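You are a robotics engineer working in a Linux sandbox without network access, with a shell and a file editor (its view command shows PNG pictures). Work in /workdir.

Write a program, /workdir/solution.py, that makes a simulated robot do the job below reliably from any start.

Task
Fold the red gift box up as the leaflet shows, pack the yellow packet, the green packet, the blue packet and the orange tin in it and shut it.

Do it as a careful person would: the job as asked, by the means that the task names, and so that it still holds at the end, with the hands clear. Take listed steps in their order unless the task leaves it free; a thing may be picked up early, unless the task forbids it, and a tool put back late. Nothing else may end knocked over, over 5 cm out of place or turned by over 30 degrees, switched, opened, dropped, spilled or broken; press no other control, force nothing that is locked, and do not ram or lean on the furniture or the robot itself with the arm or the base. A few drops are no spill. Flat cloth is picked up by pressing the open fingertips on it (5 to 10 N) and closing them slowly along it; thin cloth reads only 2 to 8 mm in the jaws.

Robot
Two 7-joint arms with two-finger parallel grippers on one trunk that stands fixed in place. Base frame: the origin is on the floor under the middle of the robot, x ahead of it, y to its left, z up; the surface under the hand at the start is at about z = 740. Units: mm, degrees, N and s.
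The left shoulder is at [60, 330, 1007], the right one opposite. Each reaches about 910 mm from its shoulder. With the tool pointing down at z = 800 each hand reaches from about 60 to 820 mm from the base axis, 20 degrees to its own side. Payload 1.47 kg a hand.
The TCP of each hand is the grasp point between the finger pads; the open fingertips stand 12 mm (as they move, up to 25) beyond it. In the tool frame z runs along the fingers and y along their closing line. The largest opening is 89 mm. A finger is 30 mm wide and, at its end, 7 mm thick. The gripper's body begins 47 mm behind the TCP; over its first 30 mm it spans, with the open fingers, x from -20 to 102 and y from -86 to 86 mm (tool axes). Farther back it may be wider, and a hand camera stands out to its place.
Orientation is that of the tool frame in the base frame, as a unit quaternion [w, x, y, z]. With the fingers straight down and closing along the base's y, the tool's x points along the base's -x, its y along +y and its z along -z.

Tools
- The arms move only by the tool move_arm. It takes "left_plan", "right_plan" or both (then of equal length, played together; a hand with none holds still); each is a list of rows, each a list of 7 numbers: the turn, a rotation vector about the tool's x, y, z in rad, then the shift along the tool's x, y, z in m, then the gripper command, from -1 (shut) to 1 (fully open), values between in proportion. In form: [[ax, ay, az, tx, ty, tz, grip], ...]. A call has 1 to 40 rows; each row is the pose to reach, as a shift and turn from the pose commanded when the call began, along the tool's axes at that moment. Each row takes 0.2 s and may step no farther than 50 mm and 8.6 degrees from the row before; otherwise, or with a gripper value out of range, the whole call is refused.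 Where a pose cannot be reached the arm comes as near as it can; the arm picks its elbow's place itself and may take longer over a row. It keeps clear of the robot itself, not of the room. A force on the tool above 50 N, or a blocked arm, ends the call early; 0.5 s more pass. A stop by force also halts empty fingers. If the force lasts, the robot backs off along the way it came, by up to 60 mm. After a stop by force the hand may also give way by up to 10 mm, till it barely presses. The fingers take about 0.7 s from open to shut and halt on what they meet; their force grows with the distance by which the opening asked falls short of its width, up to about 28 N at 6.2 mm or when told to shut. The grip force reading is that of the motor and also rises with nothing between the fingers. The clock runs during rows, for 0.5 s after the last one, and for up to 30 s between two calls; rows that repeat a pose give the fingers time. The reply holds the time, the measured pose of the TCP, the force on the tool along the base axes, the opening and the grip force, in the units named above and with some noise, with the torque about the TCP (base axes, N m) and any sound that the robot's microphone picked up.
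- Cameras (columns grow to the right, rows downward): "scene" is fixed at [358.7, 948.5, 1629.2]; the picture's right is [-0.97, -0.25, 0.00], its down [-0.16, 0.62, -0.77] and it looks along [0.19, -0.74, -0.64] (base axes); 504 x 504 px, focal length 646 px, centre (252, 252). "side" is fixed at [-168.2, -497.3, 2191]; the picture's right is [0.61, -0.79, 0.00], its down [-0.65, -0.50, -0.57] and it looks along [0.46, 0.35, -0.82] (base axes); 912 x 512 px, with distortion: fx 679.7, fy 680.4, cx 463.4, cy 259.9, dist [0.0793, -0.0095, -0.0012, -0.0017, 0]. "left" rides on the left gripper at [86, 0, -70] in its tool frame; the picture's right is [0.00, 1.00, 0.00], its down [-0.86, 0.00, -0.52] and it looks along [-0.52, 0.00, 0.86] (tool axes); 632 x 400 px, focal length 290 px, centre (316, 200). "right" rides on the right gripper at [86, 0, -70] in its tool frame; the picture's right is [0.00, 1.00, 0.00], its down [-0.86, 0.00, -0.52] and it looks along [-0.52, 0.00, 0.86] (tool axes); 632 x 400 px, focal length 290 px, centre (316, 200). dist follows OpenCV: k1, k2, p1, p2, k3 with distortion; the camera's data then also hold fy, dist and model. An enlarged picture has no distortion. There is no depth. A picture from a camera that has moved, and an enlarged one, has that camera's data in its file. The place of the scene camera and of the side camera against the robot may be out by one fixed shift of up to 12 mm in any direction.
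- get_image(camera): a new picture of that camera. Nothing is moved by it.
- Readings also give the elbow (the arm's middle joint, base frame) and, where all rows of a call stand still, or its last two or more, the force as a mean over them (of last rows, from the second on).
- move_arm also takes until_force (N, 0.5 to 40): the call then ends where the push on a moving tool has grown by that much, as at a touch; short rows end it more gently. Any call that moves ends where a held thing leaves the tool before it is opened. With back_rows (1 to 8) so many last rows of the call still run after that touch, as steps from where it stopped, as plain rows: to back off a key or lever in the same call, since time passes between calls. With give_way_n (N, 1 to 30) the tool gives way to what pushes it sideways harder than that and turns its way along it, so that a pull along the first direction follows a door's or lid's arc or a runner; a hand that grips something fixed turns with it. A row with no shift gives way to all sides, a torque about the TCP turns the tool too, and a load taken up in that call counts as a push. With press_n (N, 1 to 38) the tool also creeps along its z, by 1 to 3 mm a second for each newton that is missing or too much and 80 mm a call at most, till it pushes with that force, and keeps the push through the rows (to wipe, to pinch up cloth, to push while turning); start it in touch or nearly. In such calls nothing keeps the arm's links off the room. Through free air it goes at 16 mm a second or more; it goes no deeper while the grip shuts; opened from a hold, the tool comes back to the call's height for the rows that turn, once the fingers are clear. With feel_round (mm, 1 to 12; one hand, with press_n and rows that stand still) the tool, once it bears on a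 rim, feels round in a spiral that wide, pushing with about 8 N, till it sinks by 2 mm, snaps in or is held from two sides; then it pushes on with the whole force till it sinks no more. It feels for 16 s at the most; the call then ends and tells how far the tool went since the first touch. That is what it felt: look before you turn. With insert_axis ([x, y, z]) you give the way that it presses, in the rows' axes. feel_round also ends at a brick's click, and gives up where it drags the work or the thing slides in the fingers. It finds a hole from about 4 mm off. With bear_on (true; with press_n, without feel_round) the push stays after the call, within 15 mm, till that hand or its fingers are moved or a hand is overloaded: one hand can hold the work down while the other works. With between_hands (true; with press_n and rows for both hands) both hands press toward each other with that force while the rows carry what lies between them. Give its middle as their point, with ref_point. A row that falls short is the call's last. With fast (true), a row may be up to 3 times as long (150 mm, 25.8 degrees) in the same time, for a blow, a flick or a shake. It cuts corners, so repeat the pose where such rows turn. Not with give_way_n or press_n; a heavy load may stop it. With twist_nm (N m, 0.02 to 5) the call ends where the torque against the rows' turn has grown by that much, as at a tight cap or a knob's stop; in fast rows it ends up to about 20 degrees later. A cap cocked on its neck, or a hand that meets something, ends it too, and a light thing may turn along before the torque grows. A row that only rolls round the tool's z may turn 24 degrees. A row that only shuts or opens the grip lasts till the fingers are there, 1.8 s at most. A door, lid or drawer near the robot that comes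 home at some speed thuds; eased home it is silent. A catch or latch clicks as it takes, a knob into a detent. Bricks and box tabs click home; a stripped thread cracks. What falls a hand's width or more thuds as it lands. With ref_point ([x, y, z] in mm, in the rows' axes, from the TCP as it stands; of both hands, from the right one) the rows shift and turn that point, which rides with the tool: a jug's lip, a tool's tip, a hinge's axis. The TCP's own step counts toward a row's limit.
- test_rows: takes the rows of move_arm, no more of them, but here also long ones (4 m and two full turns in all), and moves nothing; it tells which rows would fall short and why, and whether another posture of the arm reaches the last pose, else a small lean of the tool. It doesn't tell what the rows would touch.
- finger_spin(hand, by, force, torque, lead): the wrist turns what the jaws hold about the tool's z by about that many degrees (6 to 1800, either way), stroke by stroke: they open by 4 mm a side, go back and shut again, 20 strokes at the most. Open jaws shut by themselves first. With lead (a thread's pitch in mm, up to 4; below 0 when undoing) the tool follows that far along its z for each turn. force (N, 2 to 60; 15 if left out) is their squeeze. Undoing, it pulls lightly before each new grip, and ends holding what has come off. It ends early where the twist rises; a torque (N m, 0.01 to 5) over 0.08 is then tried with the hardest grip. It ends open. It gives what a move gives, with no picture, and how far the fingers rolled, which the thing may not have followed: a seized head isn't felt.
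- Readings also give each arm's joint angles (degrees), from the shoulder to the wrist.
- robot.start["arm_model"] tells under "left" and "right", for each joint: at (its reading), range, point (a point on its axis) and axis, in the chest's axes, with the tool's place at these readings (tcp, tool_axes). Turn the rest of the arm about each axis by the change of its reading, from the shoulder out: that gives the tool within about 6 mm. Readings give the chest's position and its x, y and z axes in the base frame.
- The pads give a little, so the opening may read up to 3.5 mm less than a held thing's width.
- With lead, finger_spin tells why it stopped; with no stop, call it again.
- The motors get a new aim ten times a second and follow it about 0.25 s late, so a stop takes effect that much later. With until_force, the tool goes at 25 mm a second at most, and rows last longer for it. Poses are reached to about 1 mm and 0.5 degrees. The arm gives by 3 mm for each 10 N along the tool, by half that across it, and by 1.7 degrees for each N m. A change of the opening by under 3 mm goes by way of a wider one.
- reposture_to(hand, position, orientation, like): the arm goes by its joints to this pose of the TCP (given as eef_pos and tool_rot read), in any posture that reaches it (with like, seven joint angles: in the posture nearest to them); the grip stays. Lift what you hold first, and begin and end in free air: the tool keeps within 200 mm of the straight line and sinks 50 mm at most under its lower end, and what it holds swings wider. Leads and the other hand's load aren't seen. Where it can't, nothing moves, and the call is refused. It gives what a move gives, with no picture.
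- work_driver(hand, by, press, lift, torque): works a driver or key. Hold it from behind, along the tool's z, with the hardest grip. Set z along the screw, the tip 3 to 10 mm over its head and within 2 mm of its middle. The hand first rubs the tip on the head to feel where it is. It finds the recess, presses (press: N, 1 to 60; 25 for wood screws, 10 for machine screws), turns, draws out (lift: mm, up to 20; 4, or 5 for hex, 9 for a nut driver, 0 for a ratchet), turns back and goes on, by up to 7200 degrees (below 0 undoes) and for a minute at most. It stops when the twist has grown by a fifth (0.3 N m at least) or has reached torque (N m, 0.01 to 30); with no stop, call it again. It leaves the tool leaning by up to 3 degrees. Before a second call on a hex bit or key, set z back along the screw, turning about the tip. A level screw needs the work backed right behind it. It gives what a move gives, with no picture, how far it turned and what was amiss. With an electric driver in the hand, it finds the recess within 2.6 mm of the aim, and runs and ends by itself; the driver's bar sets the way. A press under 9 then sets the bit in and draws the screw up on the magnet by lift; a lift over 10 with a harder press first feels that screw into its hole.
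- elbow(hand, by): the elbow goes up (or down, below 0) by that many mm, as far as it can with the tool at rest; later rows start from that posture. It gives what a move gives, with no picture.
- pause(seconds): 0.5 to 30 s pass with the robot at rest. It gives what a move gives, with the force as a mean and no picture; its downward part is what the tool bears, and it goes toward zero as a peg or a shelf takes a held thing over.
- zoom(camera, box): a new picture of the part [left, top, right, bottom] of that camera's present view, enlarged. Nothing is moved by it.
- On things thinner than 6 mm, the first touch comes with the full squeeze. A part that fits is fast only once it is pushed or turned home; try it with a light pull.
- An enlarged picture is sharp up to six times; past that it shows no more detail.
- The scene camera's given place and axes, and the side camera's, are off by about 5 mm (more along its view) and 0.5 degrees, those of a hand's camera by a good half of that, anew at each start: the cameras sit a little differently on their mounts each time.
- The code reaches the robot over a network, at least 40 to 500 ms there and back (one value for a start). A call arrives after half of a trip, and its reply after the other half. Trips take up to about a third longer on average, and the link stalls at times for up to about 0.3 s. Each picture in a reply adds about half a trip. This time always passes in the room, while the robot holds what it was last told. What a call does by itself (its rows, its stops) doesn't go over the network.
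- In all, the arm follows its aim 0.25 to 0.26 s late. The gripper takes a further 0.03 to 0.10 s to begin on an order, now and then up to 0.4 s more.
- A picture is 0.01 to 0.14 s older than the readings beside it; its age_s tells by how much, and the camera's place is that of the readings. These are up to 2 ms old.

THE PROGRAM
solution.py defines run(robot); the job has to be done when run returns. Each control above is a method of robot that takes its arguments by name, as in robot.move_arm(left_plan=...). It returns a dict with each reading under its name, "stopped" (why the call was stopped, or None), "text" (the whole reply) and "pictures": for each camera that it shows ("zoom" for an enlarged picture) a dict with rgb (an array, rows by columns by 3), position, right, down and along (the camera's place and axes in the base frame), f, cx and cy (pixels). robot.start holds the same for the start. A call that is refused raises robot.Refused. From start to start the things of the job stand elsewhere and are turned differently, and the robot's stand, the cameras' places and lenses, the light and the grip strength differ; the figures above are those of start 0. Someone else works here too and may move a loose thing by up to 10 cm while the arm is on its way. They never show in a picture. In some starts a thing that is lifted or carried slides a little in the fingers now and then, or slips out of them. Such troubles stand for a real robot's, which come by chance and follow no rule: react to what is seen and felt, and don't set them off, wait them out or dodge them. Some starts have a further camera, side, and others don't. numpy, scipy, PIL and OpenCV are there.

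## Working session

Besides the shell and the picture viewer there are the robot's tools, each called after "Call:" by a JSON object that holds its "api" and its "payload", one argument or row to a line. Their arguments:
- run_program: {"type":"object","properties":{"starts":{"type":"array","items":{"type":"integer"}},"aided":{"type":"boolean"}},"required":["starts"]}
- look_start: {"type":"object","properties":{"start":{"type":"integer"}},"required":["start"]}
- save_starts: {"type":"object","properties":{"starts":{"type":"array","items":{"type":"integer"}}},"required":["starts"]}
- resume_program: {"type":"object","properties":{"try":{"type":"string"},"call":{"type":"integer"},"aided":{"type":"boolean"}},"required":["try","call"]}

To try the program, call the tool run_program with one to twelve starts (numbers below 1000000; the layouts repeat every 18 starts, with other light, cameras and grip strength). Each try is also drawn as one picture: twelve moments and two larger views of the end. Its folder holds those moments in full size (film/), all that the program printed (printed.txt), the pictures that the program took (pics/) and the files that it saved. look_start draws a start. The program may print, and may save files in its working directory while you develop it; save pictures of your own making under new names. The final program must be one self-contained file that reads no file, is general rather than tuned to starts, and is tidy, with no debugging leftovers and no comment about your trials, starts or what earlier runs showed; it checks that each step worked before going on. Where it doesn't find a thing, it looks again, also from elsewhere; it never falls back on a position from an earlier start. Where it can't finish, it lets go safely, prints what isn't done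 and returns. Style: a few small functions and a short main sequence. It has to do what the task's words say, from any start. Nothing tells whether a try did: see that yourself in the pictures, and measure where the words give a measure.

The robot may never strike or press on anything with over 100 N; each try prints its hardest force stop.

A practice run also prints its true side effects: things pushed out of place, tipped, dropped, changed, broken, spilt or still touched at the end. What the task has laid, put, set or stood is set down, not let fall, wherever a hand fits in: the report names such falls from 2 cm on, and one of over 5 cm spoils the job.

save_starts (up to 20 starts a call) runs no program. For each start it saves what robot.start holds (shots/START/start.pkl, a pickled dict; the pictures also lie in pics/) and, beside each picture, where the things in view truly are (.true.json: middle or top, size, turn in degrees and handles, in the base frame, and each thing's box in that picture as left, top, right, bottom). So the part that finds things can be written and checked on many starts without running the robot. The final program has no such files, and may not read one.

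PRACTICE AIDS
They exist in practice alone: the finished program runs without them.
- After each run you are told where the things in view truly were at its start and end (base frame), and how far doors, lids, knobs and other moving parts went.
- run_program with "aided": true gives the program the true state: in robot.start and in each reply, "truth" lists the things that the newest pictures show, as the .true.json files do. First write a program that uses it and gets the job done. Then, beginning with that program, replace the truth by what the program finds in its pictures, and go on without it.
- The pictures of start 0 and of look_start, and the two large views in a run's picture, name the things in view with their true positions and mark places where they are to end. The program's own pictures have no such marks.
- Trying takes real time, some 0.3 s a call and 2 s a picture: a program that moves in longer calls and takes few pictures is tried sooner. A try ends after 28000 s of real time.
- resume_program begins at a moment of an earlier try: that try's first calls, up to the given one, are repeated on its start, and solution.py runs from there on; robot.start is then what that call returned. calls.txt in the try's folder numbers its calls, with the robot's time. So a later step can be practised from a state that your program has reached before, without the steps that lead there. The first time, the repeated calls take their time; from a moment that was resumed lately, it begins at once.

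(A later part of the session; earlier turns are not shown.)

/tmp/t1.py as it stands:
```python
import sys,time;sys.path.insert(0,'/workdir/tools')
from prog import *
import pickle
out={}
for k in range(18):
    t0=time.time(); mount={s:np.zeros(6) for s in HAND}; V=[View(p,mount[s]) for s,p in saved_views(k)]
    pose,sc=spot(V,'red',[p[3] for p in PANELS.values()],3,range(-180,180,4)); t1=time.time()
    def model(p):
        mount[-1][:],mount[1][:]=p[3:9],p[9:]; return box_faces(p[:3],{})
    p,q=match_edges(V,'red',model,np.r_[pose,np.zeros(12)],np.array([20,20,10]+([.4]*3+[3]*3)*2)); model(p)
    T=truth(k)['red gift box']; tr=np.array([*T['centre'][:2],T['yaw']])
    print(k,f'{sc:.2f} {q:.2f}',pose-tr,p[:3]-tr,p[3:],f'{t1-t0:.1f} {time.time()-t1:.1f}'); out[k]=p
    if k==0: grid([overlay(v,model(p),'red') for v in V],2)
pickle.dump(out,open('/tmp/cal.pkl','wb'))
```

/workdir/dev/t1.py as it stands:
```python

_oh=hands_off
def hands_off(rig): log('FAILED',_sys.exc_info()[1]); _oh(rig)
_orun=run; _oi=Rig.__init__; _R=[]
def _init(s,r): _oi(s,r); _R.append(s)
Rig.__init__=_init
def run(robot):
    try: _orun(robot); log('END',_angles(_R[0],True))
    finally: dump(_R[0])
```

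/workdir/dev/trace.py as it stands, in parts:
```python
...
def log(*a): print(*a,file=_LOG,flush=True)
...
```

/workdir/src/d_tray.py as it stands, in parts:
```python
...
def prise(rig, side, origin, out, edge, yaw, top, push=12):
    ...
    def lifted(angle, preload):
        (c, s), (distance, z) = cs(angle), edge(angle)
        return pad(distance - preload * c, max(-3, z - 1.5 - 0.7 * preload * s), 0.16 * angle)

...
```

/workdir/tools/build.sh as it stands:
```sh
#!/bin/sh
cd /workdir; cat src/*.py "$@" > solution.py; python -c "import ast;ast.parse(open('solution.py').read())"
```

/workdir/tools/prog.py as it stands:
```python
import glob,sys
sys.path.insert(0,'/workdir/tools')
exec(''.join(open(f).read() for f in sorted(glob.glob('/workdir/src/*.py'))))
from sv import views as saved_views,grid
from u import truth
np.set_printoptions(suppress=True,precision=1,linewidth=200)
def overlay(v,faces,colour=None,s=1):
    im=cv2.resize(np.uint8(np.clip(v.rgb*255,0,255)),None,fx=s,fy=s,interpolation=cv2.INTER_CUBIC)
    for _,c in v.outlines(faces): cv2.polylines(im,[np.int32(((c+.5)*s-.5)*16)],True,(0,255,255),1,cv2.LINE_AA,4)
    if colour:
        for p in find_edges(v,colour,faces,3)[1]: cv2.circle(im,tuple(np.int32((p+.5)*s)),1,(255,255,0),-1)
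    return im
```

```bash
cd /workdir && sed -i 's/0.16 \* angle)/0.08 * angle)/' src/d_tray.py && sed -n '/pack:1228/,$p' runs/065_start7/log.txt | sed -e 's/ | .*//' | cut -c1-150 | grep -v -E "park|look_down:114[23]" | awk 'NR<=22 || NR>52'
```

```text
GOODS #325 t730 pack:1228<run y(175 -96)(1 -0 0 -0) g(213 43)(-1 -0 0 0) b(254 144)(-1 0 0 1)
PLAN yellow tip(0.0 0.0 3.0) w70 leannan yaw135 open18 slot(0, 37, 180) yaw180 strain 0 0
  #327 t738 pick_up:1160<put_in r(181 2 200)F(-0 -0 -0)g88  box (0.5 0.5 -0.1) 
  #329 t743 pick_up:1161<put_in r(177 -96 81)F(0 1 0)g88  box (0.5 0.5 -0.1) 
GOODS #330 t743 pick_up:1162<put_in y(175 -97)(0 0 0 -0) g(211 45)(-0 1 0 0)
  #331 t746 pick_up:1169<put_in r(175 -97 28)F(-0 1 0)g88  box (0.5 0.5 -0.1) 
  #332 t748 pick_up:1170<put_in r(176 -97 3)F(0 0 1)g88  box (0.5 0.5 -0.1) 
  #333 t749 pick_up:1171<put_in r(177 -97 3)F(0 -0 1)g70  box (0.5 0.5 -0.1) 
  #334 t750 pick_up:1172<put_in r(176 -97 6)F(0 1 -0)g69  box (0.5 0.5 -0.1) 
  #335 t753 carry:1193<put_in r(175 1 88)F(-1 -1 -0)g69  box (0.5 0.5 -0.1) 
LOOK #336 t753 put_in:1213<pack at (423 123 -89) q=0.90 err (-1.4 -0.8 -0.8)
  #337 t757 carry:1193<put_in r(-0 36 87)F(0 0 0)g69  box (-1.4 -0.8 -0.8) 
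  #338 t761 set_down:1198<put_in r(-2 37 6)F(1 -0 4)g69  box (-1.4 -0.8 -0.8) touch
  #339 t763 set_down:1201<put_in r(-1 37 7)F(-0 -0 0)g77  box (-1.4 -0.8 -0.8) 
  #340 t765 set_down:1202<put_in r(2 37 87)F(-0 0 -0)g77  box (-1.4 -0.8 -0.8) 
GOODS #344 t771 look_down:1144<<genexpr> y(-1 39)(1 -0 3 0) g(210 41)(-0 2 0 -0) o(256 292)(-6 4 0 0)
PLAN green tip(0.0 0.0 3.0) w70 leannan yaw52 open18 slot(-65, 1, 270) yaw90 strain 0 0
  #346 t778 pick_up:1161<put_in r(209 40 82)F(-0 -0 0)g89  box (-1.4 -0.8 -0.8) 
GOODS #347 t778 pick_up:1162<put_in g(213 42)(1 -2 0 0) b(252 140)(-1 3 0 -1)
  #348 t781 pick_up:1169<put_in r(213 42 28)F(0 -0 -0)g89  box (-1.4 -0.8 -0.8) 
  #349 t783 pick_up:1170<put_in r(212 43 2)F(0 -0 -0)g89  box (-1.4 -0.8 -0.8) 
  #350 t784 pick_up:1171<put_in r(213 42 1)F(-0 -1 0)g70  box (-1.4 -0.8 -0.8) 
  #387 t860 carry:1193<put_in r(189 -1 95)F(-1 -0 0)g49  box (-0.7 -1.0 -0.9) 
LOOK #388 t860 put_in:1213<pack at (423 124 -89) q=0.95 err (-0.4 -1.0 -0.8)
  #389 t863 carry:1193<put_in r(0 -20 94)F(-0 -0 -0)g49  box (-0.4 -1.0 -0.8) 
  #390 t867 set_down:1198<put_in r(1 -18 14)F(1 0 1)g49  box (-0.4 -1.0 -0.8) touch
  #391 t869 set_down:1201<put_in r(0 -20 15)F(-0 0 -0)g57  box (-0.4 -1.0 -0.8) 
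  #392 t870 set_down:1202<put_in r(-0 -24 94)F(-0 0 -1)g57  box (-0.4 -1.0 -0.8) 
GOODS #396 t876 look_down:1144<<genexpr> y(-0 39)(1 -0 3 0) o(2 -15)(-1 -0 3 0)
LOOK #400 t884 let_go:670<pack at (422 125 -90) q=0.94 err (0.9 0.1 -0.1) back wall=25/24 lid=12/13 lid flap=80/79
  #401 t889 shut_lid:1034<again r(181 3 200)F(1 0 -0)g0  box (0.9 0.1 -0.1) 
  #403 t896 shut_lid:1035<again r(44 -73 62)F(-0 -0 -0)g0  box (0.9 0.1 -0.1) 
  #404 t898 shut_lid:1036<again r(45 -72 50)F(-0 -0 0)g0  box (0.9 0.1 -0.1) touch
  #405 t899 shut_lid:1037<again r(43 -72 49)F(5 -1 20)g0  box (-0.1 1.1 -0.1) 
  #406 t901 shut_lid:1038<again l(-179 -2 201)F(-1 1 -1)g0 r(43 -72 49)F(6 -1 20)g0  box (-0.1 1.1 -0.1) 
  #408 t904 shut_lid:1039<again l(-50 240 81)F(-0 1 0)g0 r(43 -72 49)F(5 -3 20)g0  box (-0.1 1.1 -0.1) 
  #409 t910 shut_lid:1040<again l(-50 -16 112)F(0 0 1)g0 r(42 -72 49)F(3 -1 20)g0 L=57 box (-1.1 1.1 -0.1) 
  #410 t913 shut_lid:1043<again l(-49 -15 113)F(1 1 4)g0 r(42 -73 51)F(5 -6 21)g0 LF=91 box (-1.1 1.1 -0.1) 
  #411 t916 shut_lid:1044<again l(-49 -33 81)F(-0 0 1)g0 r(42 -73 51)F(3 -6 21)g0 L=76 LF=99 box (-1.1 1.1 -0.1) 
  #412 t918 shut_lid:1049<again r(44 -72 90)F(0 0 0)g0 LF=97 box (-1.1 1.1 -0.1) 
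  #413 t921 shut_lid:1050<again l(-50 -36 50)F(1 -1 4)g0 LBE=90 L=93 LF=87 box (-1.1 1.1 -0.1) 
  #415 t926 shut_lid:1052<again l(-50 -35 60)F(-1 0 -0)g0  box (-1.1 1.1 -0.1) 
  #416 t928 shut_lid:1053<again l(-49 -87 148)F(-0 -1 -0)g0  box (-1.1 1.1 -0.1) 
  #417 t929 shut_lid:1054<again r(45 -74 112)F(0 0 0)g0  box (-1.1 1.1 -0.1) 
LOOK #422 t937 let_go:670<shut_lid at (423 125 -90) q=0.90 err (-0.9 -0.2 -0.5) back wall=85/24 lid=122/93
END LFE=90 WT=84 RS=90 LS=90 RBE=89 RFE=90 LBE=89 LLW=92 L=93 RLW=92
```

```bash
cd /workdir && tools/build.sh dev/trace.py dev/t1.py
```

```text
(no output)
```

Call:
{"api": "run_program", "payload": {
  "starts": [1,4,12,14,2,17],
  "aided": true
}}

```text
start 1: the program ran to its end; ended at 865 s after 379 calls; force stops 0; side effects: none; picture: runs/066_start1/film.png
truly, at the start (base frame, mm): red gift box middle [545.0, 239.0, 741.0], turned -79.0 degrees; yellow packet middle [440.0, 5.0, 749.0], turned -23.0 degrees; red gift box inside top [547.0, 239.0, 743.0], turned -79.0 degrees; green packet middle [526.0, 14.0, 749.0], turned -80.0 degrees; blue packet middle [667.0, -24.0, 749.0], turned -27.0 degrees; orange tin middle [799.0, 19.0, 749.0], turned -82.0 degrees; red tea plaque middle [434.0, -240.0, 766.0], turned -90.0 degrees; spreader disc middle [464.0, -130.0, 748.0], turned 90.0 degrees; red gift box left front ear middle [428.0, 343.0, 741.0], turned to -0.0 degrees (shut 90.0, open 0.0); red gift box inner wall middle [399.0, 209.0, 741.0], turned to -0.0 degrees (shut 90.0, open 0.0); red gift box wall top middle [426.0, 215.0, 741.0], turned to -0.0 degrees (shut 90.0, open 0.0); red gift box front wall middle [453.0, 220.0, 741.0], turned to -0.0 degrees (shut 90.0, open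 0.0); herb basket middle [569.0, -125.0, 767.0], turned 90.0 degrees; red gift box left side middle [521.0, 362.0, 741.0], turned to 0.0 degrees (shut 90.0, open 0.0); red gift box right front ear middle [477.0, 96.0, 741.0], turned to -0.0 degrees (shut 90.0, open 0.0); riser stem middle [684.0, -135.0, 822.0], turned 90.0 degrees
truly, at the end (base frame, mm): red gift box middle [456.0, 212.0, 741.0], turned -91.0 degrees; yellow packet middle [495.0, 208.0, 752.0], turned 90.0 degrees; red gift box inside top [458.0, 212.0, 743.0], turned -91.0 degrees; green packet middle [459.0, 271.0, 752.0], turned 0.0 degrees; blue packet middle [458.0, 144.0, 752.0], turned 0.0 degrees; orange tin middle [438.0, 208.0, 752.0], turned 57.0 degrees; red gift box right lid wing middle [459.0, 115.0, 772.0], turned to 89.7 degrees (shut 90.0, open 0.0); red gift box left lid wing middle [461.0, 308.0, 772.0], turned to 92.5 degrees (shut 90.0, open 0.0); red gift box right side middle [455.0, 110.0, 766.0], turned to 89.5 degrees (shut 90.0, open 0.0); red gift box left side middle [457.0, 314.0, 766.0], turned to 89.5 degrees (shut 90.0, open 0.0); red gift box right front ear middle [389.0, 140.0, 766.0], turned to 89.6 degrees (shut 90.0, open 0.0); red gift box left back ear middle [523.0, 285.0, 766.0], turned to 89.4 degrees (shut 90.0, open 0.0); red gift box left front ear middle [391.0, 285.0, 766.0], turned to 89.6 degrees (shut 90.0, open 0.0); red gift box right back ear middle [521.0, 137.0, 766.0], turned to 89.4 degrees (shut 90.0, open 0.0); red gift box lid middle [463.0, 212.0, 790.0], turned to 92.8 degrees (shut 90.0, open 0.0); red gift box wall top middle [390.0, 212.0, 791.0], turned to 89.5 degrees (shut 90.0, open 0.0)
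truly, parts that move: red gift box left front ear turns from 90 (shut) to 0 (open) degrees: -0 at the start, -2.3 to 147 on the way, 89.6 at the end; red gift box inner wall turns from 90 (shut) to 0 (open) degrees: -0 at the start, -0 to 108.8 on the way, 89.6 at the end; red gift box wall top turns from 90 (shut) to 0 (open) degrees: -0 at the start, -0 to 97.6 on the way, 89.5 at the end; red gift box front wall turns from 90 (shut) to 0 (open) degrees: -0 at the start, -0.1 to 90.6 on the way, 89.4 at the end; red gift box left side turns from 90 (shut) to 0 (open) degrees: 0 at the start, 0 to 135.5 on the way, 89.5 at the end; red gift box right front ear turns from 90 (shut) to 0 (open) degrees: -0 at the start, -0.6 to 148.2 on the way, 89.6 at the end; red gift box right side turns from 90 (shut) to 0 (open) degrees: 0 at the start, 0 to 134.5 on the way, 89.5 at the end; red gift box back wall turns from 90 (shut) to 0 (open) degrees: -0 at the start, -1.5 to 70.4 on the way, 24.6 at the end

start 4: the program ran to its end; ended at 968 s after 453 calls; force stops 0; side effects: none; picture: runs/066_start4/film.png
truly, at the start (base frame, mm): red gift box middle [481.0, 223.0, 741.0], turned -85.0 degrees; yellow packet middle [459.0, -12.0, 749.0], turned 104.0 degrees; red gift box inside top [483.0, 223.0, 743.0], turned -85.0 degrees; green packet middle [567.0, -30.0, 749.0], turned -92.0 degrees; blue packet middle [657.0, -52.0, 749.0], turned -76.0 degrees; orange tin middle [755.0, 28.0, 749.0], turned -158.0 degrees; red gift box front wall middle [388.0, 215.0, 741.0], turned to -0.0 degrees (shut 90.0, open 0.0); red gift box wall top middle [360.0, 213.0, 741.0], turned to -0.0 degrees (shut 90.0, open 0.0); red gift box left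 front ear middle [377.0, 341.0, 741.0], turned to -0.0 degrees (shut 90.0, open 0.0); red gift box inner wall middle [333.0, 211.0, 741.0], turned to -0.0 degrees (shut 90.0, open 0.0); red gift box left side middle [471.0, 349.0, 741.0], turned to 0.0 degrees (shut 90.0, open 0.0); red gift box back wall middle [575.0, 230.0, 741.0], turned to -0.0 degrees (shut 90.0, open 0.0); red gift box right front ear middle [397.0, 90.0, 741.0], turned to -0.0 degrees (shut 90.0, open 0.0); red gift box right side middle [492.0, 97.0, 741.0], turned to 0.0 degrees (shut 90.0, open 0.0); red gift box left back ear middle [564.0, 356.0, 741.0], turned to 0.0 degrees (shut 90.0, open 0.0); spreader disc middle [464.0, -130.0, 748.0], turned 90.0 degrees
truly, at the end (base frame, mm): red gift box middle [460.0, 211.0, 741.0], turned -89.0 degrees; yellow packet middle [500.0, 207.0, 752.0], turned -89.0 degrees; red gift box inside top [462.0, 211.0, 743.0], turned -89.0 degrees; green packet middle [464.0, 274.0, 752.0], turned 1.0 degrees; blue packet middle [465.0, 142.0, 752.0], turned 1.0 degrees; orange tin middle [443.0, 208.0, 752.0], turned -173.0 degrees; red gift box left lid wing middle [465.0, 308.0, 769.0], turned to 91.6 degrees (shut 90.0, open 0.0); red gift box right lid wing middle [467.0, 114.0, 769.0], turned to 89.0 degrees (shut 90.0, open 0.0); red gift box left side middle [459.0, 313.0, 766.0], turned to 89.8 degrees (shut 90.0, open 0.0); red gift box right side middle [462.0, 110.0, 766.0], turned to 89.8 degrees (shut 90.0, open 0.0); red gift box left back ear middle [526.0, 286.0, 766.0], turned to 89.4 degrees (shut 90.0, open 0.0); red gift box left front ear middle [394.0, 283.0, 766.0], turned to 89.6 degrees (shut 90.0, open 0.0); red gift box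 right back ear middle [527.0, 138.0, 766.0], turned to 89.4 degrees (shut 90.0, open 0.0); red gift box right front ear middle [395.0, 138.0, 766.0], turned to 89.6 degrees (shut 90.0, open 0.0); red gift box lid middle [468.0, 211.0, 787.0], turned to 95.3 degrees (shut 90.0, open 0.0); red gift box wall top middle [394.0, 211.0, 791.0], turned to 83.6 degrees (shut 90.0, open 0.0)
truly, parts that move: red gift box front wall turns from 90 (shut) to 0 (open) degrees: -0 at the start, -0.1 to 90.8 on the way, 89.4 at the end; red gift box wall top turns from 90 (shut) to 0 (open) degrees: -0 at the start, -0 to 93.9 on the way, 83.6 at the end; red gift box left front ear turns from 90 (shut) to 0 (open) degrees: -0 at the start, -3.4 to 145.2 on the way, 89.6 at the end; red gift box inner wall turns from 90 (shut) to 0 (open) degrees: -0 at the start, -0 to 122.8 on the way, 95.5 at the end; red gift box left side turns from 90 (shut) to 0 (open) degrees: 0 at the start, 0 to 136.2 on the way, 89.8 at the end; red gift box back wall turns from 90 (shut) to 0 (open) degrees: -0 at the start, -1.5 to 87.6 on the way, 87.6 at the end; red gift box right front ear turns from 90 (shut) to 0 (open) degrees: -0 at the start, -1.8 to 145.8 on the way, 89.6 at the end; red gift box right side turns from 90 (shut) to 0 (open) degrees: 0 at the start, -0.1 to 135.2 on the way, 89.8 at the end
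Stopped: the lid does not stay shut. Not done: shut the box.

start 12: the program ran to its end; ended at 1048 s after 434 calls; force stops 0; side effects: none; picture: runs/066_start12/film.png
truly, at the start (base frame, mm): red gift box middle [552.0, 278.0, 741.0], turned -93.0 degrees; yellow packet middle [378.0, 16.0, 749.0], turned -47.0 degrees; red gift box inside top [554.0, 278.0, 743.0], turned -93.0 degrees; green packet middle [478.0, -47.0, 749.0], turned -175.0 degrees; blue packet middle [538.0, 67.0, 749.0], turned -162.0 degrees; orange tin middle [618.0, -42.0, 749.0], turned 82.0 degrees; herb basket middle [519.0, -125.0, 767.0], turned 90.0 degrees; spreader disc middle [414.0, -130.0, 748.0], turned 90.0 degrees; riser stem middle [634.0, -135.0, 822.0], turned 90.0 degrees; red tea plaque middle [384.0, -240.0, 766.0], turned -90.0 degrees; red gift box inner wall middle [403.0, 287.0, 741.0], turned to -0.0 degrees (shut 90.0, open 0.0); red gift box wall top middle [431.0, 285.0, 741.0], turned to -0.0 degrees (shut 90.0, open 0.0); red gift box right front ear middle [450.0, 158.0, 741.0], turned to -0.0 degrees (shut 90.0, open 0.0); red gift box front wall middle [459.0, 283.0, 741.0], turned to -0.0 degrees (shut 90.0, open 0.0); red gift box right side middle [545.0, 152.0, 741.0], turned to 0.0 degrees (shut 90.0, open 0.0); brass gourd urn middle [536.0, -331.0, 814.0], turned -90.0 degrees
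truly, at the end (base frame, mm): red gift box middle [420.0, 243.0, 741.0], turned -91.0 degrees; yellow packet middle [457.0, 240.0, 752.0], turned 89.0 degrees; red gift box inside top [422.0, 243.0, 743.0], turned -91.0 degrees; green packet middle [423.0, 308.0, 752.0], turned 0.0 degrees; blue packet middle [421.0, 178.0, 752.0], turned -1.0 degrees; orange tin middle [401.0, 242.0, 752.0], turned 179.0 degrees; red gift box left lid wing middle [426.0, 339.0, 770.0], turned to 92.9 degrees (shut 90.0, open 0.0); red gift box right lid wing middle [424.0, 146.0, 769.0], turned to 89.8 degrees (shut 90.0, open 0.0); red gift box left side middle [421.0, 345.0, 766.0], turned to 89.7 degrees (shut 90.0, open 0.0); red gift box right side middle [419.0, 142.0, 766.0], turned to 89.7 degrees (shut 90.0, open 0.0); red gift box left front ear middle [355.0, 316.0, 766.0], turned to 89.6 degrees (shut 90.0, open 0.0); red gift box left back ear middle [487.0, 317.0, 766.0], turned to 89.4 degrees (shut 90.0, open 0.0); red gift box right back ear middle [485.0, 168.0, 766.0], turned to 89.4 degrees (shut 90.0, open 0.0); red gift box right front ear middle [353.0, 172.0, 766.0], turned to 89.6 degrees (shut 90.0, open 0.0); red gift box lid middle [427.0, 243.0, 788.0], turned to 94.7 degrees (shut 90.0, open 0.0); red gift box wall top middle [354.0, 244.0, 791.0], turned to 84.4 degrees (shut 90.0, open 0.0)
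truly, parts that move: red gift box inner wall turns from 90 (shut) to 0 (open) degrees: -0 at the start, -0 to 122.6 on the way, 94.7 at the end; red gift box wall top turns from 90 (shut) to 0 (open) degrees: -0 at the start, -0.1 to 94.7 on the way, 84.4 at the end; red gift box right front ear turns from 90 (shut) to 0 (open) degrees: -0 at the start, -1.5 to 146.2 on the way, 89.6 at the end; red gift box front wall turns from 90 (shut) to 0 (open) degrees: -0 at the start, -0.1 to 90.8 on the way, 89.4 at the end; red gift box right side turns from 90 (shut) to 0 (open) degrees: 0 at the start, 0 to 135 on the way, 89.7 at the end; red gift box left front ear turns from 90 (shut) to 0 (open) degrees: -0 at the start, -3.3 to 144.5 on the way, 89.6 at the end; red gift box back wall turns from 90 (shut) to 0 (open) degrees: -0 at the start, -1.6 to 70.3 on the way, 23.3 at the end; red gift box right back ear turns from 90 (shut) to 0 (open) degrees: 0 at the start, -1.5 to 150.4 on the way, 89.4 at the end

start 14: the program ran to its end; ended at 440 s after 194 calls; force stops 0; side effects: none; picture: runs/066_start14/film.png
truly, at the start (base frame, mm): red gift box middle [549.0, 96.0, 741.0], turned 52.0 degrees; yellow packet middle [672.0, -139.0, 749.0], turned 165.0 degrees; red gift box inside top [548.0, 97.0, 743.0], turned 52.0 degrees; green packet middle [343.0, -189.0, 749.0], turned 71.0 degrees; blue packet middle [662.0, -255.0, 749.0], turned 103.0 degrees; orange tin middle [450.0, -116.0, 749.0], turned 90.0 degrees; red gift box back wall middle [475.0, 154.0, 741.0], turned to -0.0 degrees (shut 90.0, open 0.0); red gift box lid middle [406.0, 209.0, 741.0], turned to -0.0 degrees (shut 90.0, open 0.0); red gift box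 left back ear middle [398.0, 55.0, 741.0], turned to 0.0 degrees (shut 90.0, open 0.0); red gift box left lid wing middle [332.0, 120.0, 741.0], turned to 0.0 degrees (shut 90.0, open 0.0); red gift box lid flap middle [340.0, 261.0, 741.0], turned to 0.0 degrees (shut 90.0, open 0.0); red gift box right lid wing middle [475.0, 301.0, 741.0], turned to 0.0 degrees (shut 90.0, open 0.0); red gift box right back ear middle [554.0, 252.0, 741.0], turned to 0.0 degrees (shut 90.0, open 0.0); red gift box left side middle [471.0, -3.0, 741.0], turned to 0.0 degrees (shut 90.0, open 0.0); herb basket middle [469.0, -325.0, 767.0], turned 90.0 degrees; spreader disc middle [364.0, -330.0, 748.0], turned 90.0 degrees
truly, at the end (base frame, mm): red gift box middle [494.0, -33.0, 753.0], turned -92.0 degrees; yellow packet middle [672.0, -139.0, 749.0], turned 165.0 degrees; red gift box inside top [496.0, -33.0, 755.0], turned -92.0 degrees; green packet middle [343.0, -189.0, 749.0], turned 71.0 degrees; blue packet middle [662.0, -255.0, 749.0], turned 103.0 degrees; orange tin middle [449.0, -115.0, 749.0], turned 90.0 degrees; red gift box inner wall middle [419.0, -25.0, 806.0], turned to 61.1 degrees (shut 90.0, open 0.0); red gift box right front ear middle [424.0, -103.0, 789.0], turned to 84.7 degrees (shut 90.0, open 0.0); red gift box right side middle [491.0, -135.0, 787.0], turned to 82.2 degrees (shut 90.0, open 0.0); red gift box wall top middle [395.0, -26.0, 796.0], turned to 50.8 degrees (shut 90.0, open 0.0); red gift box front wall middle [410.0, -28.0, 773.0], turned to 50.2 degrees (shut 90.0, open 0.0); red gift box right back ear middle [584.0, -139.0, 786.0], turned to -1.1 degrees (shut 90.0, open 0.0); red gift box left front ear middle [429.0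, 48.0, 775.0], turned to 84.7 degrees (shut 90.0, open 0.0); red gift box back wall middle [588.0, -36.0, 752.0], turned to 1.2 degrees (shut 90.0, open 0.0); red gift box left side middle [498.0, 74.0, 768.0], turned to 82.2 degrees (shut 90.0, open 0.0); red gift box left back ear middle [591.0, 71.0, 766.0], turned to -1.0 degrees (shut 90.0, open 0.0)
truly, parts that move: red gift box back wall turns from 90 (shut) to 0 (open) degrees: -0 at the start, -0.5 to 1.2 on the way, 1.2 at the end; red gift box lid turns from 90 (shut) to 0 (open) degrees: -0 at the start, -0.1 to -0 on the way, -0.1 at the end; red gift box left back ear turns from 90 (shut) to 0 (open) degrees: 0 at the start, -2.8 to 0.1 on the way, -1 at the end; red gift box left lid wing turns from 90 (shut) to 0 (open) degrees: 0 at the start, -0.1 to 0.2 on the way, 0 at the end; red gift box lid flap turns from 90 (shut) to 0 (open) degrees: 0 at the start, 0 to 0.2 on the way, 0.2 at the end; red gift box right lid wing turns from 90 (shut) to 0 (open) degrees: 0 at the start, -0.2 to 0.1 on the way, 0 at the end; red gift box right back ear turns from 90 (shut) to 0 (open) degrees: 0 at the start, -2.4 to 0.1 on the way, -1.1 at the end; red gift box left side turns from 90 (shut) to 0 (open) degrees: 0 at the start, 0 to 135.8 on the way, 82.2 at the end
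Stopped: the box is not seen as it should be. Not done: fold the tray, fold the back wall and the lid, pack the goods, shut the box.

start 2: the program ran to its end; ended at 388 s after 168 calls; force stops 0; side effects: none; picture: runs/066_start2/film.png
truly, at the start (base frame, mm): red gift box middle [432.0, 28.0, 741.0], turned -12.0 degrees; yellow packet middle [390.0, -224.0, 749.0], turned -88.0 degrees; red gift box inside top [432.0, 30.0, 743.0], turned -12.0 degrees; green packet middle [532.0, -227.0, 749.0], turned -60.0 degrees; blue packet middle [652.0, -226.0, 749.0], turned -25.0 degrees; orange tin middle [664.0, -83.0, 749.0], turned 107.0 degrees; riser stem middle [584.0, -335.0, 822.0], turned 90.0 degrees; herb basket middle [469.0, -325.0, 767.0], turned 90.0 degrees; red gift box back wall middle [450.0, 120.0, 741.0], turned to -0.0 degrees (shut 90.0, open 0.0); red gift box right back ear middle [574.0, 94.0, 741.0], turned to 0.0 degrees (shut 90.0, open 0.0); red gift box lid middle [468.0, 207.0, 741.0], turned to -0.0 degrees (shut 90.0, open 0.0); red gift box right side middle [555.0, 3.0, 741.0], turned to 0.0 degrees (shut 90.0, open 0.0); red gift box left back ear middle [327.0, 145.0, 741.0], turned to 0.0 degrees (shut 90.0, open 0.0); red gift box left side middle [308.0, 53.0, 741.0], turned to 0.0 degrees (shut 90.0, open 0.0); red gift box front wall middle [413.0, -64.0, 741.0], turned to -0.0 degrees (shut 90.0, open 0.0); red gift box right lid wing middle [582.0, 186.0, 741.0], turned to 0.0 degrees (shut 90.0, open 0.0)
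truly, at the end (base frame, mm): red gift box middle [541.0, -60.0, 749.0], turned -91.0 degrees; yellow packet middle [390.0, -224.0, 749.0], turned -88.0 degrees; red gift box inside top [542.0, -60.0, 751.0], turned -91.0 degrees; green packet middle [532.0, -227.0, 749.0], turned -60.0 degrees; blue packet middle [652.0, -226.0, 749.0], turned -25.0 degrees; orange tin middle [664.0, -82.0, 749.0], turned 109.0 degrees; red gift box inner wall middle [458.0, -58.0, 793.0], turned to 58.9 degrees (shut 90.0, open 0.0); red gift box wall top middle [437.0, -58.0, 779.0], turned to 51.5 degrees (shut 90.0, open 0.0); red gift box right front ear middle [468.0, -135.0, 770.0], turned to 84.1 degrees (shut 90.0, open 0.0); red gift box front wall middle [454.0, -58.0, 758.0], turned to 49.4 degrees (shut 90.0, open 0.0); red gift box right side middle [536.0, -165.0, 773.0], turned to 80.8 degrees (shut 90.0, open 0.0); red gift box left front ear middle [471.0, 18.0, 770.0], turned to 84.1 degrees (shut 90.0, open 0.0); red gift box left side middle [540.0, 46.0, 773.0], turned to 80.8 degrees (shut 90.0, open 0.0); red gift box right back ear middle [629.0, -167.0, 783.0], turned to -1.1 degrees (shut 90.0, open 0.0); red gift box back wall middle [634.0, -62.0, 759.0], turned to -0.5 degrees (shut 90.0, open 0.0); red gift box left back ear middle [633.0, 44.0, 783.0], turned to -0.9 degrees (shut 90.0, open 0.0)
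truly, parts that move: red gift box back wall turns from 90 (shut) to 0 (open) degrees: -0 at the start, -0.6 to 2.4 on the way, -0.5 at the end; red gift box right back ear turns from 90 (shut) to 0 (open) degrees: 0 at the start, -1.4 to 0.1 on the way, -1.1 at the end; red gift box lid turns from 90 (shut) to 0 (open) degrees: -0 at the start, -0.1 to -0 on the way, -0.1 at the end; red gift box right side turns from 90 (shut) to 0 (open) degrees: 0 at the start, -0.1 to 135 on the way, 80.8 at the end; red gift box left back ear turns from 90 (shut) to 0 (open) degrees: 0 at the start, -2.4 to 0 on the way, -0.9 at the end; red gift box left side turns from 90 (shut) to 0 (open) degrees: 0 at the start, 0 to 135.6 on the way, 80.8 at the end; red gift box front wall turns from 90 (shut) to 0 (open) degrees: -0 at the start, -0.1 to 90.2 on the way, 49.4 at the end; red gift box right lid wing turns from 90 (shut) to 0 (open) degrees: 0 at the start, 0 to 0.1 on the way, 0.1 at the end
Stopped: the box is not seen as it should be. Not done: fold the tray, fold the back wall and the lid, pack the goods, shut the box.

start 17: the program ran to its end; ended at 1223 s after 609 calls; force stops 1, the hardest at 52 N; side effects: none; picture: runs/066_start17/film.png
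truly, at the start (base frame, mm): red gift box middle [489.0, 142.0, 741.0], turned 28.0 degrees; yellow packet middle [603.0, -162.0, 749.0], turned -1.0 degrees; red gift box inside top [489.0, 143.0, 743.0], turned 28.0 degrees; green packet middle [494.0, -134.0, 749.0], turned -122.0 degrees; blue packet middle [739.0, -23.0, 749.0], turned 71.0 degrees; orange tin middle [700.0, -130.0, 749.0], turned 161.0 degrees; herb basket middle [519.0, -275.0, 767.0], turned 90.0 degrees; spreader disc middle [414.0, -280.0, 748.0], turned 90.0 degrees; red gift box back wall middle [445.0, 224.0, 741.0], turned to -0.0 degrees (shut 90.0, open 0.0); red gift box left front ear middle [423.0, -1.0, 741.0], turned to -0.0 degrees (shut 90.0, open 0.0); red gift box lid middle [403.0, 302.0, 741.0], turned to -0.0 degrees (shut 90.0, open 0.0); red gift box left back ear middle [334.0, 164.0, 741.0], turned to 0.0 degrees (shut 90.0, open 0.0); red gift box left lid wing middle [300.0, 250.0, 741.0], turned to 0.0 degrees (shut 90.0, open 0.0); riser stem middle [634.0, -285.0, 822.0], turned 90.0 degrees; red gift box left side middle [378.0, 82.0, 741.0], turned to 0.0 degrees (shut 90.0, open 0.0); red tea plaque middle [384.0, -390.0, 766.0], turned -90.0 degrees
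truly, at the end (base frame, mm): red gift box middle [417.0, 119.0, 741.0], turned -89.0 degrees; yellow packet middle [452.0, 117.0, 752.0], turned 92.0 degrees; red gift box inside top [419.0, 119.0, 743.0], turned -89.0 degrees; green packet middle [415.0, 183.0, 752.0], turned -178.0 degrees; blue packet middle [421.0, 54.0, 752.0], turned -179.0 degrees; orange tin middle [397.0, 118.0, 752.0], turned -75.0 degrees; red gift box left lid wing middle [420.0, 216.0, 769.0], turned to 89.2 degrees (shut 90.0, open 0.0); red gift box left side middle [415.0, 221.0, 766.0], turned to 89.8 degrees (shut 90.0, open 0.0); red gift box right lid wing middle [425.0, 23.0, 769.0], turned to 92.0 degrees (shut 90.0, open 0.0); red gift box right side middle [420.0, 17.0, 766.0], turned to 89.8 degrees (shut 90.0, open 0.0); red gift box left back ear middle [481.0, 195.0, 766.0], turned to 89.4 degrees (shut 90.0, open 0.0); red gift box left front ear middle [350.0, 190.0, 766.0], turned to 89.6 degrees (shut 90.0, open 0.0); red gift box right back ear middle [485.0, 47.0, 766.0], turned to 89.4 degrees (shut 90.0, open 0.0); red gift box right front ear middle [353.0, 45.0, 766.0], turned to 89.6 degrees (shut 90.0, open 0.0); red gift box lid middle [424.0, 119.0, 787.0], turned to 95.3 degrees (shut 90.0, open 0.0); red gift box wall top middle [351.0, 117.0, 791.0], turned to 84.3 degrees (shut 90.0, open 0.0)
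truly, parts that move: red gift box back wall turns from 90 (shut) to 0 (open) degrees: -0 at the start, -1.6 to 87.6 on the way, 87.6 at the end; red gift box left front ear turns from 90 (shut) to 0 (open) degrees: -0 at the start, -3.5 to 145.9 on the way, 89.6 at the end; red gift box lid turns from 90 (shut) to 0 (open) degrees: -0 at the start, -0.5 to 95.4 on the way, 95.3 at the end; red gift box left back ear turns from 90 (shut) to 0 (open) degrees: 0 at the start, -3.5 to 153.1 on the way, 89.4 at the end; red gift box left lid wing turns from 90 (shut) to 0 (open) degrees: 0 at the start, -0.1 to 153.1 on the way, 89.2 at the end; red gift box left side turns from 90 (shut) to 0 (open) degrees: 0 at the start, 0 to 136.2 on the way, 89.8 at the end; red gift box inner wall turns from 90 (shut) to 0 (open) degrees: -0 at the start, -0 to 123.1 on the way, 94.8 at the end; red gift box lid flap turns from 90 (shut) to 0 (open) degrees: 0 at the start, 0 to 135.8 on the way, 84.4 at the end
Stopped: the lid does not stay shut. Not done: shut the box.
```

```bash
cd /workdir; tools/lk 066 'FAIL|END|!!' 130
```

```text
== 066_start1
!! #131 press_ridge:805<double_front heard: click, click
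!! #271 fold_flap:1012<fold_lid the left forearm leant on something, up to 20 N / stopped in row 12 (left hand): the arm was block
END WT=90 LFE=90 LS=90 RFE=90 RS=90 LBE=89 L=93 RBE=89 LLW=92 RLW=90
== 066_start12
!! #137 press_ridge:805<double_front heard: click, click
!! #349 carry:1207<put_in stopped in row 11 (right hand): the held thing left the tool; the commanded pose is now the measured one
!! #364 carry:1207<put_in stopped in row 7 (right hand): the held thing left the tool; the commanded pose is now the measured one
END WT=84 RFE=90 RS=90 LFE=90 RBE=89 LS=90 LBE=89 L=95 LLW=93 RLW=90
== 066_start14
!! #186 park:465<look heard: thud
FAILED the box is not seen as it should be
END LS=82 LFE=85 RS=82 RFE=85 IW=61 WT=51 FW=50
== 066_start17
!! #260 squeeze_front:794<double_front stopped in row 5 (right hand): the held thing left the tool; the commanded pose is now the 
!! #261 squeeze_front:795<double_front heard: click, click
!! #266 press_ridge:805<double_front stopped in row 1 (right hand): the held thing left the tool; the commanded pose is now the me
!! #268 press_ridge:805<double_front stopped in row 3 (right hand): the held thing left the tool; the commanded pose is now the me
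!! #269 press_ridge:805<double_front stopped in row 5 (right hand): the held thing left the tool; the commanded pose is now the me
!! #270 press_ridge:805<double_front stopped in row 6 (right hand): the held thing left the tool; the commanded pose is now the me
!! #271 press_ridge:805<double_front stopped in row 6 (left hand): the force on the tool passed its limit at 52 N (the readings ar
FAILED the lid does not stay shut
END LFE=90 L=95 LLW=89 LBE=89 RLW=92 RBE=89 RS=90 RFE=90 WT=84 LS=90
== 066_start2
FAILED the box is not seen as it should be
END RFE=84 IW=59 WT=52 FW=49 LFE=84 RS=81 LS=81
== 066_start4
!! #140 press_ridge:805<double_front heard: click, click
!! #279 fold_flap:1012<fold_lid the left forearm leant on something, up to 8 N
!! #280 fold_flap:1013<fold_lid the left forearm leant on something, up to 8 N
!! #281 fold_flap:1014<fold_lid the left forearm leant on something, up to 8 N
FAILED the lid does not stay shut
END WT=84 LFE=90 LS=90 RFE=90 LBE=89 L=95 LLW=92 RBE=89 RLW=89 RS=90
```

```bash
cd /workdir && cat > tools/seg <<'E'
#!/bin/sh
# seg RUNDIR FROM TO : log lines between call numbers
awk -v a=$2 -v b=$3 '{ if (match($0,/#[0-9]+/)) n=substr($0,RSTART+1,RLENGTH-1)+0; if (n>=a && n<=b) print }' /workdir/runs/$1/log.txt | sed -e 's/<[a-z_<>]*//' -e 's/^  //' -e 's/ t[0-9]* / /' ${NOBOX:+-e 's/ box (.*//'} | cut -c1-${4:-150}
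E
chmod +x tools/seg; grep -n -E "prise:[0-9]*<double" runs/066_start2/log.txt | head -1; NOBOX=1 tools/seg 066_start2 128 160; echo; NOBOX=1 tools/seg 066_start14 154 188
```

```text
93:  #128 t314 prise:695<double_front l(-63 26 5)F(-1 2 32)g0 r(11 -137 26)F(-0 0 -1)g85  box (-0.5 -0.3 -0.4) 
#128 prise:695 l(-63 26 5)F(-1 2 32)g0 r(11 -137 26)F(-0 0 -1)g85 
#129 prise:696 l(-63 26 5)F(-0 2 32)g0 r(11 -138 3)F(1 0 2)g86 
#130 prise:699 l(-63 26 5)F(-1 3 31)g0 r(10 -128 2)F(1 -11 5)g88 
#131 prise:704 l(-63 26 5)F(-1 3 30)g0 r(11 -126 16)F(2 -10 1)g87 IW=4 WT=5 FW=4
#132 prise:707 l(-63 27 5)F(-0 3 30)g0 r(11 -90 48)F(6 -7 10)g88 IW=18 WT=54 FW=-0
#133 prise:710 l(-63 27 5)F(-0 3 31)g0 r(11 -136 14)F(1 0 0)g85 IW=4 WT=24
#134 roll_front:780 l(-63 27 5)F(-1 3 30)g0 r(11 -136 62)F(0 -0 0)g85 
#135 roll_front:781 l(-63 27 5)F(-1 2 31)g0 r(25 -189 12)F(-1 0 0)g0 
#136 roll_front:783 l(-63 26 5)F(-1 3 30)g0 r(25 -76 70)F(0 -1 2)g56 IW=13 WT=47 FW=79 LFE=87
#137 roll_front:785 l(-63 27 5)F(-1 3 30)g0 r(25 -54 30)F(2 -3 10)g33 RFE=91 IW=28 WT=98 FW=89 LFE=91 RS=90 LS=90
#138 squeeze_front:794 l(-63 26 5)F(-1 3 30)g0 r(26 -53 10)F(-0 0 6)g33 IW=52
#139 squeeze_front:795 l(-63 26 5)F(-0 1 32)g0 r(25 -60 9)F(-3 3 1)g20 RFE=90 IW=85 WT=82 LFE=90
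#140 press_ridge:801 l(-66 17 92)F(0 -0 -0)g0 r(26 -63 9)F(-0 0 4)g19 IW=87 RS=88 LS=88
#141 press_ridge:802 l(-70 -65 65)F(-1 -0 0)g0 r(26 -63 9)F(0 0 6)g19 IW=89 WT=79
#142 press_ridge:803 l(-70 -65 59)F(0 1 1)g0 IW=92 WT=77
#143 press_ridge:805 l(-70 -63 59)F(1 -7 23)g0 IW=102 WT=70
#144 press_ridge:805 l(-70 -64 59)F(-2 -2 22)g0 
#145 press_ridge:805 l(-70 -64 58)F(-0 -7 44)g0 
#146 press_ridge:805 l(-70 -64 59)F(-0 6 24)g0 
#147 press_ridge:806 l(-71 -76 89)F(0 -2 0)g0 IW=108
#148 double_front:823 r(25 -62 10)F(0 1 2)g30 IW=88 WT=69
#149 park:462 l(-71 -75 121)F(0 0 0)g0 IW=85
#151 park:462 r(26 -63 121)F(-0 -0 0)g30 IW=81 FW=87
FAILED the box is not seen as it should be

#154 prise:696 l(-62 26 5)F(-1 1 32)g0 r(9 -137 3)F(-1 -1 1)g85 
#155 prise:699 l(-62 26 5)F(-2 1 32)g0 r(10 -128 3)F(1 -9 5)g88 
#156 prise:703 l(-61 26 5)F(-1 1 31)g0 r(10 -128 2)F(1 -11 6)g88 
#157 prise:704 l(-61 27 5)F(-0 3 31)g0 r(12 -125 15)F(3 -12 1)g88 IW=5 WT=5 FW=3
#158 prise:707 l(-62 27 5)F(0 4 30)g0 r(11 -93 46)F(5 -8 10)g88 IW=19 WT=50 FW=-0
#159 prise:710 l(-62 27 5)F(0 4 30)g0 r(10 -137 13)F(0 -1 -1)g85 IW=4 WT=21
#160 roll_front:780 l(-62 27 5)F(0 3 31)g0 r(11 -138 61)F(0 -1 0)g85 
#161 roll_front:781 l(-62 27 5)F(0 3 31)g0 r(26 -190 11)F(-0 0 0)g0 
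#162 roll_front:783 l(-62 27 5)F(1 3 31)g0 r(25 -77 70)F(-1 -1 3)g55 LFE=88 RFE=88 IW=12 WT=42 FW=82
#163 roll_front:785 l(-62 27 5)F(-0 4 30)g0 r(25 -53 28)F(-0 2 5)g33 LS=90 LFE=93 RS=90 RFE=93 IW=30 WT=97 FW=90
#164 squeeze_front:794 l(-62 27 5)F(1 4 30)g0 r(26 -52 10)F(-1 1 4)g33 IW=50
#165 squeeze_front:795 l(-62 26 5)F(1 2 32)g0 r(26 -60 10)F(-1 6 4)g19 LFE=90 RFE=90 IW=86 WT=81 FW=89
#166 press_ridge:801 l(-64 19 90)F(-0 0 -0)g0 r(25 -63 10)F(0 1 6)g18 IW=89 WT=79
#167 press_ridge:802 l(-72 -65 68)F(-0 -1 -0)g0 r(25 -63 10)F(0 -1 6)g17 LS=88 RS=89 IW=93 WT=76
#168 press_ridge:803 l(-73 -65 59)F(0 -1 1)g0 IW=104 WT=71
#169 press_ridge:805 l(-73 -63 59)F(-2 -6 20)g0 IW=106
#170 press_ridge:805 l(-73 -63 59)F(-1 -4 27)g0 
#171 press_ridge:805 l(-73 -64 58)F(1 -5 39)g0 
#172 press_ridge:805 l(-73 -64 59)F(1 3 30)g0 
#173 press_ridge:806 l(-75 -76 86)F(1 1 -1)g0 IW=107
#174 double_front:823 r(25 -64 10)F(0 0 1)g30 IW=87 WT=67
#175 park:462 l(-75 -77 120)F(-1 -0 0)g0 
#177 park:462 r(25 -64 121)F(1 0 -0)g30 IW=82
!! #186 park:465 heard: thud
FAILED the box is not seen as it should be
```

```bash
cd /workdir && grep -E "prise:(707|710)<double|roll_front:78[35]|squeeze_front:795|double_front:823" runs/066_start{1,4,12}/log.txt | sed -e 's/.*start//' -e 's/log.txt: *//' -e 's/<[a-z_]*//' -e 's/ box (.*//' -e 's/l(-6[0-9] 2[0-9] [0-9])F([^)]*)g0//' | cut -c1-120; grep LOOK runs/066_start17/log.txt | sed -n 1,22p | cut -c1-130 | sed 's/ | .*//'; NOBOX=1 tools/seg 066_start17 252 282
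```

```text
1/#119 t279 prise:707  r(8 -91 47)F(3 -7 9)g88 WT=51 IW=20 FW=-0
1/#120 t282 prise:710  r(10 -137 12)F(0 0 -0)g85 WT=22 IW=5
1/#123 t290 roll_front:783  r(24 -76 70)F(1 -1 3)g55 WT=42 IW=13 FW=81 LFE=88 RFE=88
1/#124 t292 roll_front:785  r(24 -53 31)F(0 0 8)g33 WT=98 IW=26 FW=88 LFE=90 LS=90 RFE=90 RS=90
1/#126 t296 squeeze_front:795  r(25 -60 8)F(-0 5 4)g18 WT=77 IW=93
1/#135 t310 double_front:823 r(24 -65 8)F(0 0 -1)g30 
4/#127 t282 prise:707  r(9 -91 45)F(3 -7 8)g87 FW=-0 WT=23 IW=49
4/#128 t285 prise:710  r(11 -137 11)F(-0 -0 -0)g84 WT=7 IW=20
4/#131 t292 roll_front:783  r(25 -76 69)F(1 -0 3)g56 FW=84 WT=18 LFE=88 IW=37 RFE=88
4/#132 t295 roll_front:785  r(25 -49 43)F(7 -4 24)g36 FW=91 LFE=92 IW=90 RFE=92
4/#134 t299 squeeze_front:795  r(24 -55 36)F(5 1 25)g25 FW=89 WT=25 LFE=90 IW=110 LS=84 RFE=90
4/#143 t311 double_front:823 r(24 -60 27)F(0 0 0)g30 
12/#124 t316 prise:707  r(10 -91 46)F(3 -7 9)g88 IW=49 WT=25 FW=-0
12/#125 t318 prise:710  r(12 -138 11)F(-0 1 -0)g85 IW=21 WT=8
12/#128 t327 roll_front:783  r(25 -77 70)F(0 -0 3)g56 IW=38 WT=19 FW=82 RFE=88 LFE=88
12/#129 t330 roll_front:785  r(25 -51 43)F(8 -4 23)g35 IW=89 FW=91 RFE=92 LFE=92
12/#131 t334 squeeze_front:795  r(25 -56 34)F(6 5 24)g26 IW=111 WT=26 FW=89 RFE=90 RS=84 LFE=90 LS=84
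12/#140 t349 double_front:823 r(25 -63 23)F(-0 -0 -1)g30 
LOOK #16 t30 square_blank:627<run at (490 141 28) q=0.95 err (-0.0 1.4 -0.4)
LOOK #24 t52 square_blank:627<run at (446 106 -2) q=0.94 err (-0.1 0.9 0.2)
LOOK #32 t74 square_blank:627<run at (426 95 -31) q=0.98 err (-0.1 1.0 -0.1)
LOOK #40 t99 square_blank:627<run at (436 101 -66) q=0.99 err (-0.9 0.6 0.4)
LOOK #48 t123 square_blank:627<run at (508 148 -87) q=0.98 err (-0.8 1.0 -0.1)
LOOK #56 t150 square_blank:627<run at (519 155 -90) q=0.98 err (-0.3 0.3 0.2)
LOOK #62 t164 hold_floor:666<fold_side at (520 156 -90) q=0.98 err (-0.6 1.0 0.2)
LOOK #77 t204 let_go:676<fold_side at (517 154 -90) q=0.95 err (-0.5 0.3 0.1) left side=77/81
LOOK #83 t213 hold_floor:666<fold_side at (517 154 -90) q=0.98 err (-1.1 0.7 0.1)
LOOK #99 t255 let_go:676<fold_side at (515 155 -90) q=0.97 err (-0.8 0.7 -0.0) right side=79/81
LOOK #105 t266 hold_floor:666<fold_front_ear at (518 158 -90) q=0.94 err (-0.4 0.4 0.0)
LOOK #118 t289 let_go:676<fold_front_ear at (514 155 -90) q=0.96 err (-1.2 0.9 0.0) left front ear=84/84 left side=80/81
LOOK #124 t299 hold_floor:666<fold_front_ear at (515 156 -90) q=0.97 err (-0.3 0.6 0.1)
LOOK #137 t323 let_go:676<fold_front_ear at (514 156 -90) q=0.98 err (-0.1 0.4 0.0) right front ear=85/84 right side=81/81
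LOOK #143 t332 hold_floor:666<double_front at (514 155 -90) q=0.96 err (-0.8 0.2 -0.1)
LOOK #171 t383 let_go:676<double_front at (517 156 -89) q=0.99 err (-0.8 0.9 -0.6) front wall=90/90
LOOK #186 t404 let_go:676<lock_front at (506 151 -96) q=0.96 err (-0.0 0.5 -0.1) front wall=54/53
LOOK #193 t416 hold_floor:666<double_front at (507 150 -96) q=0.96 err (-0.1 0.4 -0.3)
LOOK #213 t448 let_go:676<double_front at (485 154 -94) q=0.97 err (-0.1 0.1 0.1) front wall=52/54
LOOK #220 t459 hold_floor:666<double_front at (486 154 -94) q=0.97 err (0.4 -0.6 0.2)
LOOK #240 t494 let_go:676<double_front at (475 154 -95) q=0.97 err (-0.6 1.2 -0.5) front wall=54/54
LOOK #246 t504 hold_floor:666<double_front at (475 156 -95) q=0.98 err (0.9 0.6 0.6)
#252 press_ridge:801 l(-65 16 90)F(0 -0 -1)g0 r(24 -64 8)F(-1 1 3)g34 
#253 press_ridge:802 l(-69 -63 68)F(1 0 -0)g0 r(25 -64 8)F(-2 -0 4)g34 
#254 press_ridge:803 l(-69 -64 59)F(0 -1 1)g0 
#255 press_ridge:805 l(-70 -63 58)F(1 -4 16)g0 
#256 press_ridge:805 l(-70 -63 57)F(0 -7 31)g0 IW=108 WT=72
#257 press_ridge:805 l(-70 -63 57)F(3 0 34)g0 
#258 press_ridge:805 l(-70 -63 57)F(-2 0 34)g0 IW=106 WT=74
#259 press_ridge:806 l(-66 -74 83)F(-0 -0 -1)g0 
!! #260 squeeze_front:794 stopped in row 5 (right hand): the held thing left the tool; the commanded pose is now the measured one
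#260 squeeze_front:794 r(24 -54 22)F(0 -1 4)g36 LFE=90 RFE=90
!! #261 squeeze_front:795 heard: click, click
#261 squeeze_front:795 r(24 -62 11)F(-1 3 9)g30 IW=99 WT=81
#262 press_ridge:801 l(-68 -74 89)F(0 -1 0)g0 r(24 -62 11)F(-1 4 9)g30 
#263 press_ridge:802 l(-71 -65 65)F(0 -0 1)g0 r(24 -62 11)F(1 2 9)g30 
#264 press_ridge:803 l(-72 -64 58)F(0 -0 1)g0 
#265 press_ridge:805 l(-72 -63 57)F(0 -5 20)g0 
!! #266 press_ridge:805 stopped in row 1 (right hand): the held thing left the tool; the commanded pose is now the measured one
#267 press_ridge:805 l(-73 -63 57)F(2 -4 26)g0 
!! #268 press_ridge:805 stopped in row 3 (right hand): the held thing left the tool; the commanded pose is now the measured one
#268 press_ridge:805 l(-73 -63 58)F(-1 -1 4)g0 
!! #269 press_ridge:805 stopped in row 5 (right hand): the held thing left the tool; the commanded pose is now the measured one
!! #270 press_ridge:805 stopped in row 6 (right hand): the held thing left the tool; the commanded pose is now the measured one
!! #271 press_ridge:805 stopped in row 6 (left hand): the force on the tool passed its limit at 52 N (the readings are from after the stop); the comma
#271 press_ridge:805 l(-77 -58 57)F(-0 -2 7)g0 IW=90 WT=89
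#272 press_ridge:806 l(-76 -58 102)F(-0 -0 -0)g0 
#273 squeeze_front:794 r(23 -53 12)F(-0 -0 8)g37 
#274 squeeze_front:795 r(24 -64 10)F(-0 2 6)g31 
#275 press_ridge:802 l(-72 -66 65)F(0 -0 0)g0 r(24 -64 10)F(0 1 6)g31 
#276 press_ridge:803 l(-73 -66 58)F(0 -1 1)g0 
#277 press_ridge:805 l(-73 -64 57)F(1 -6 20)g0 
#278 press_ridge:805 l(-72 -64 57)F(-2 -4 26)g0 
#279 press_ridge:805 l(-73 -64 57)F(3 -3 37)g0 
#280 press_ridge:805 l(-72 -64 57)F(-2 -1 36)g0 
#281 press_ridge:806 l(-69 -75 84)F(-1 0 -0)g0 
#282 double_front:823 r(24 -64 11)F(0 -0 1)g85 
```

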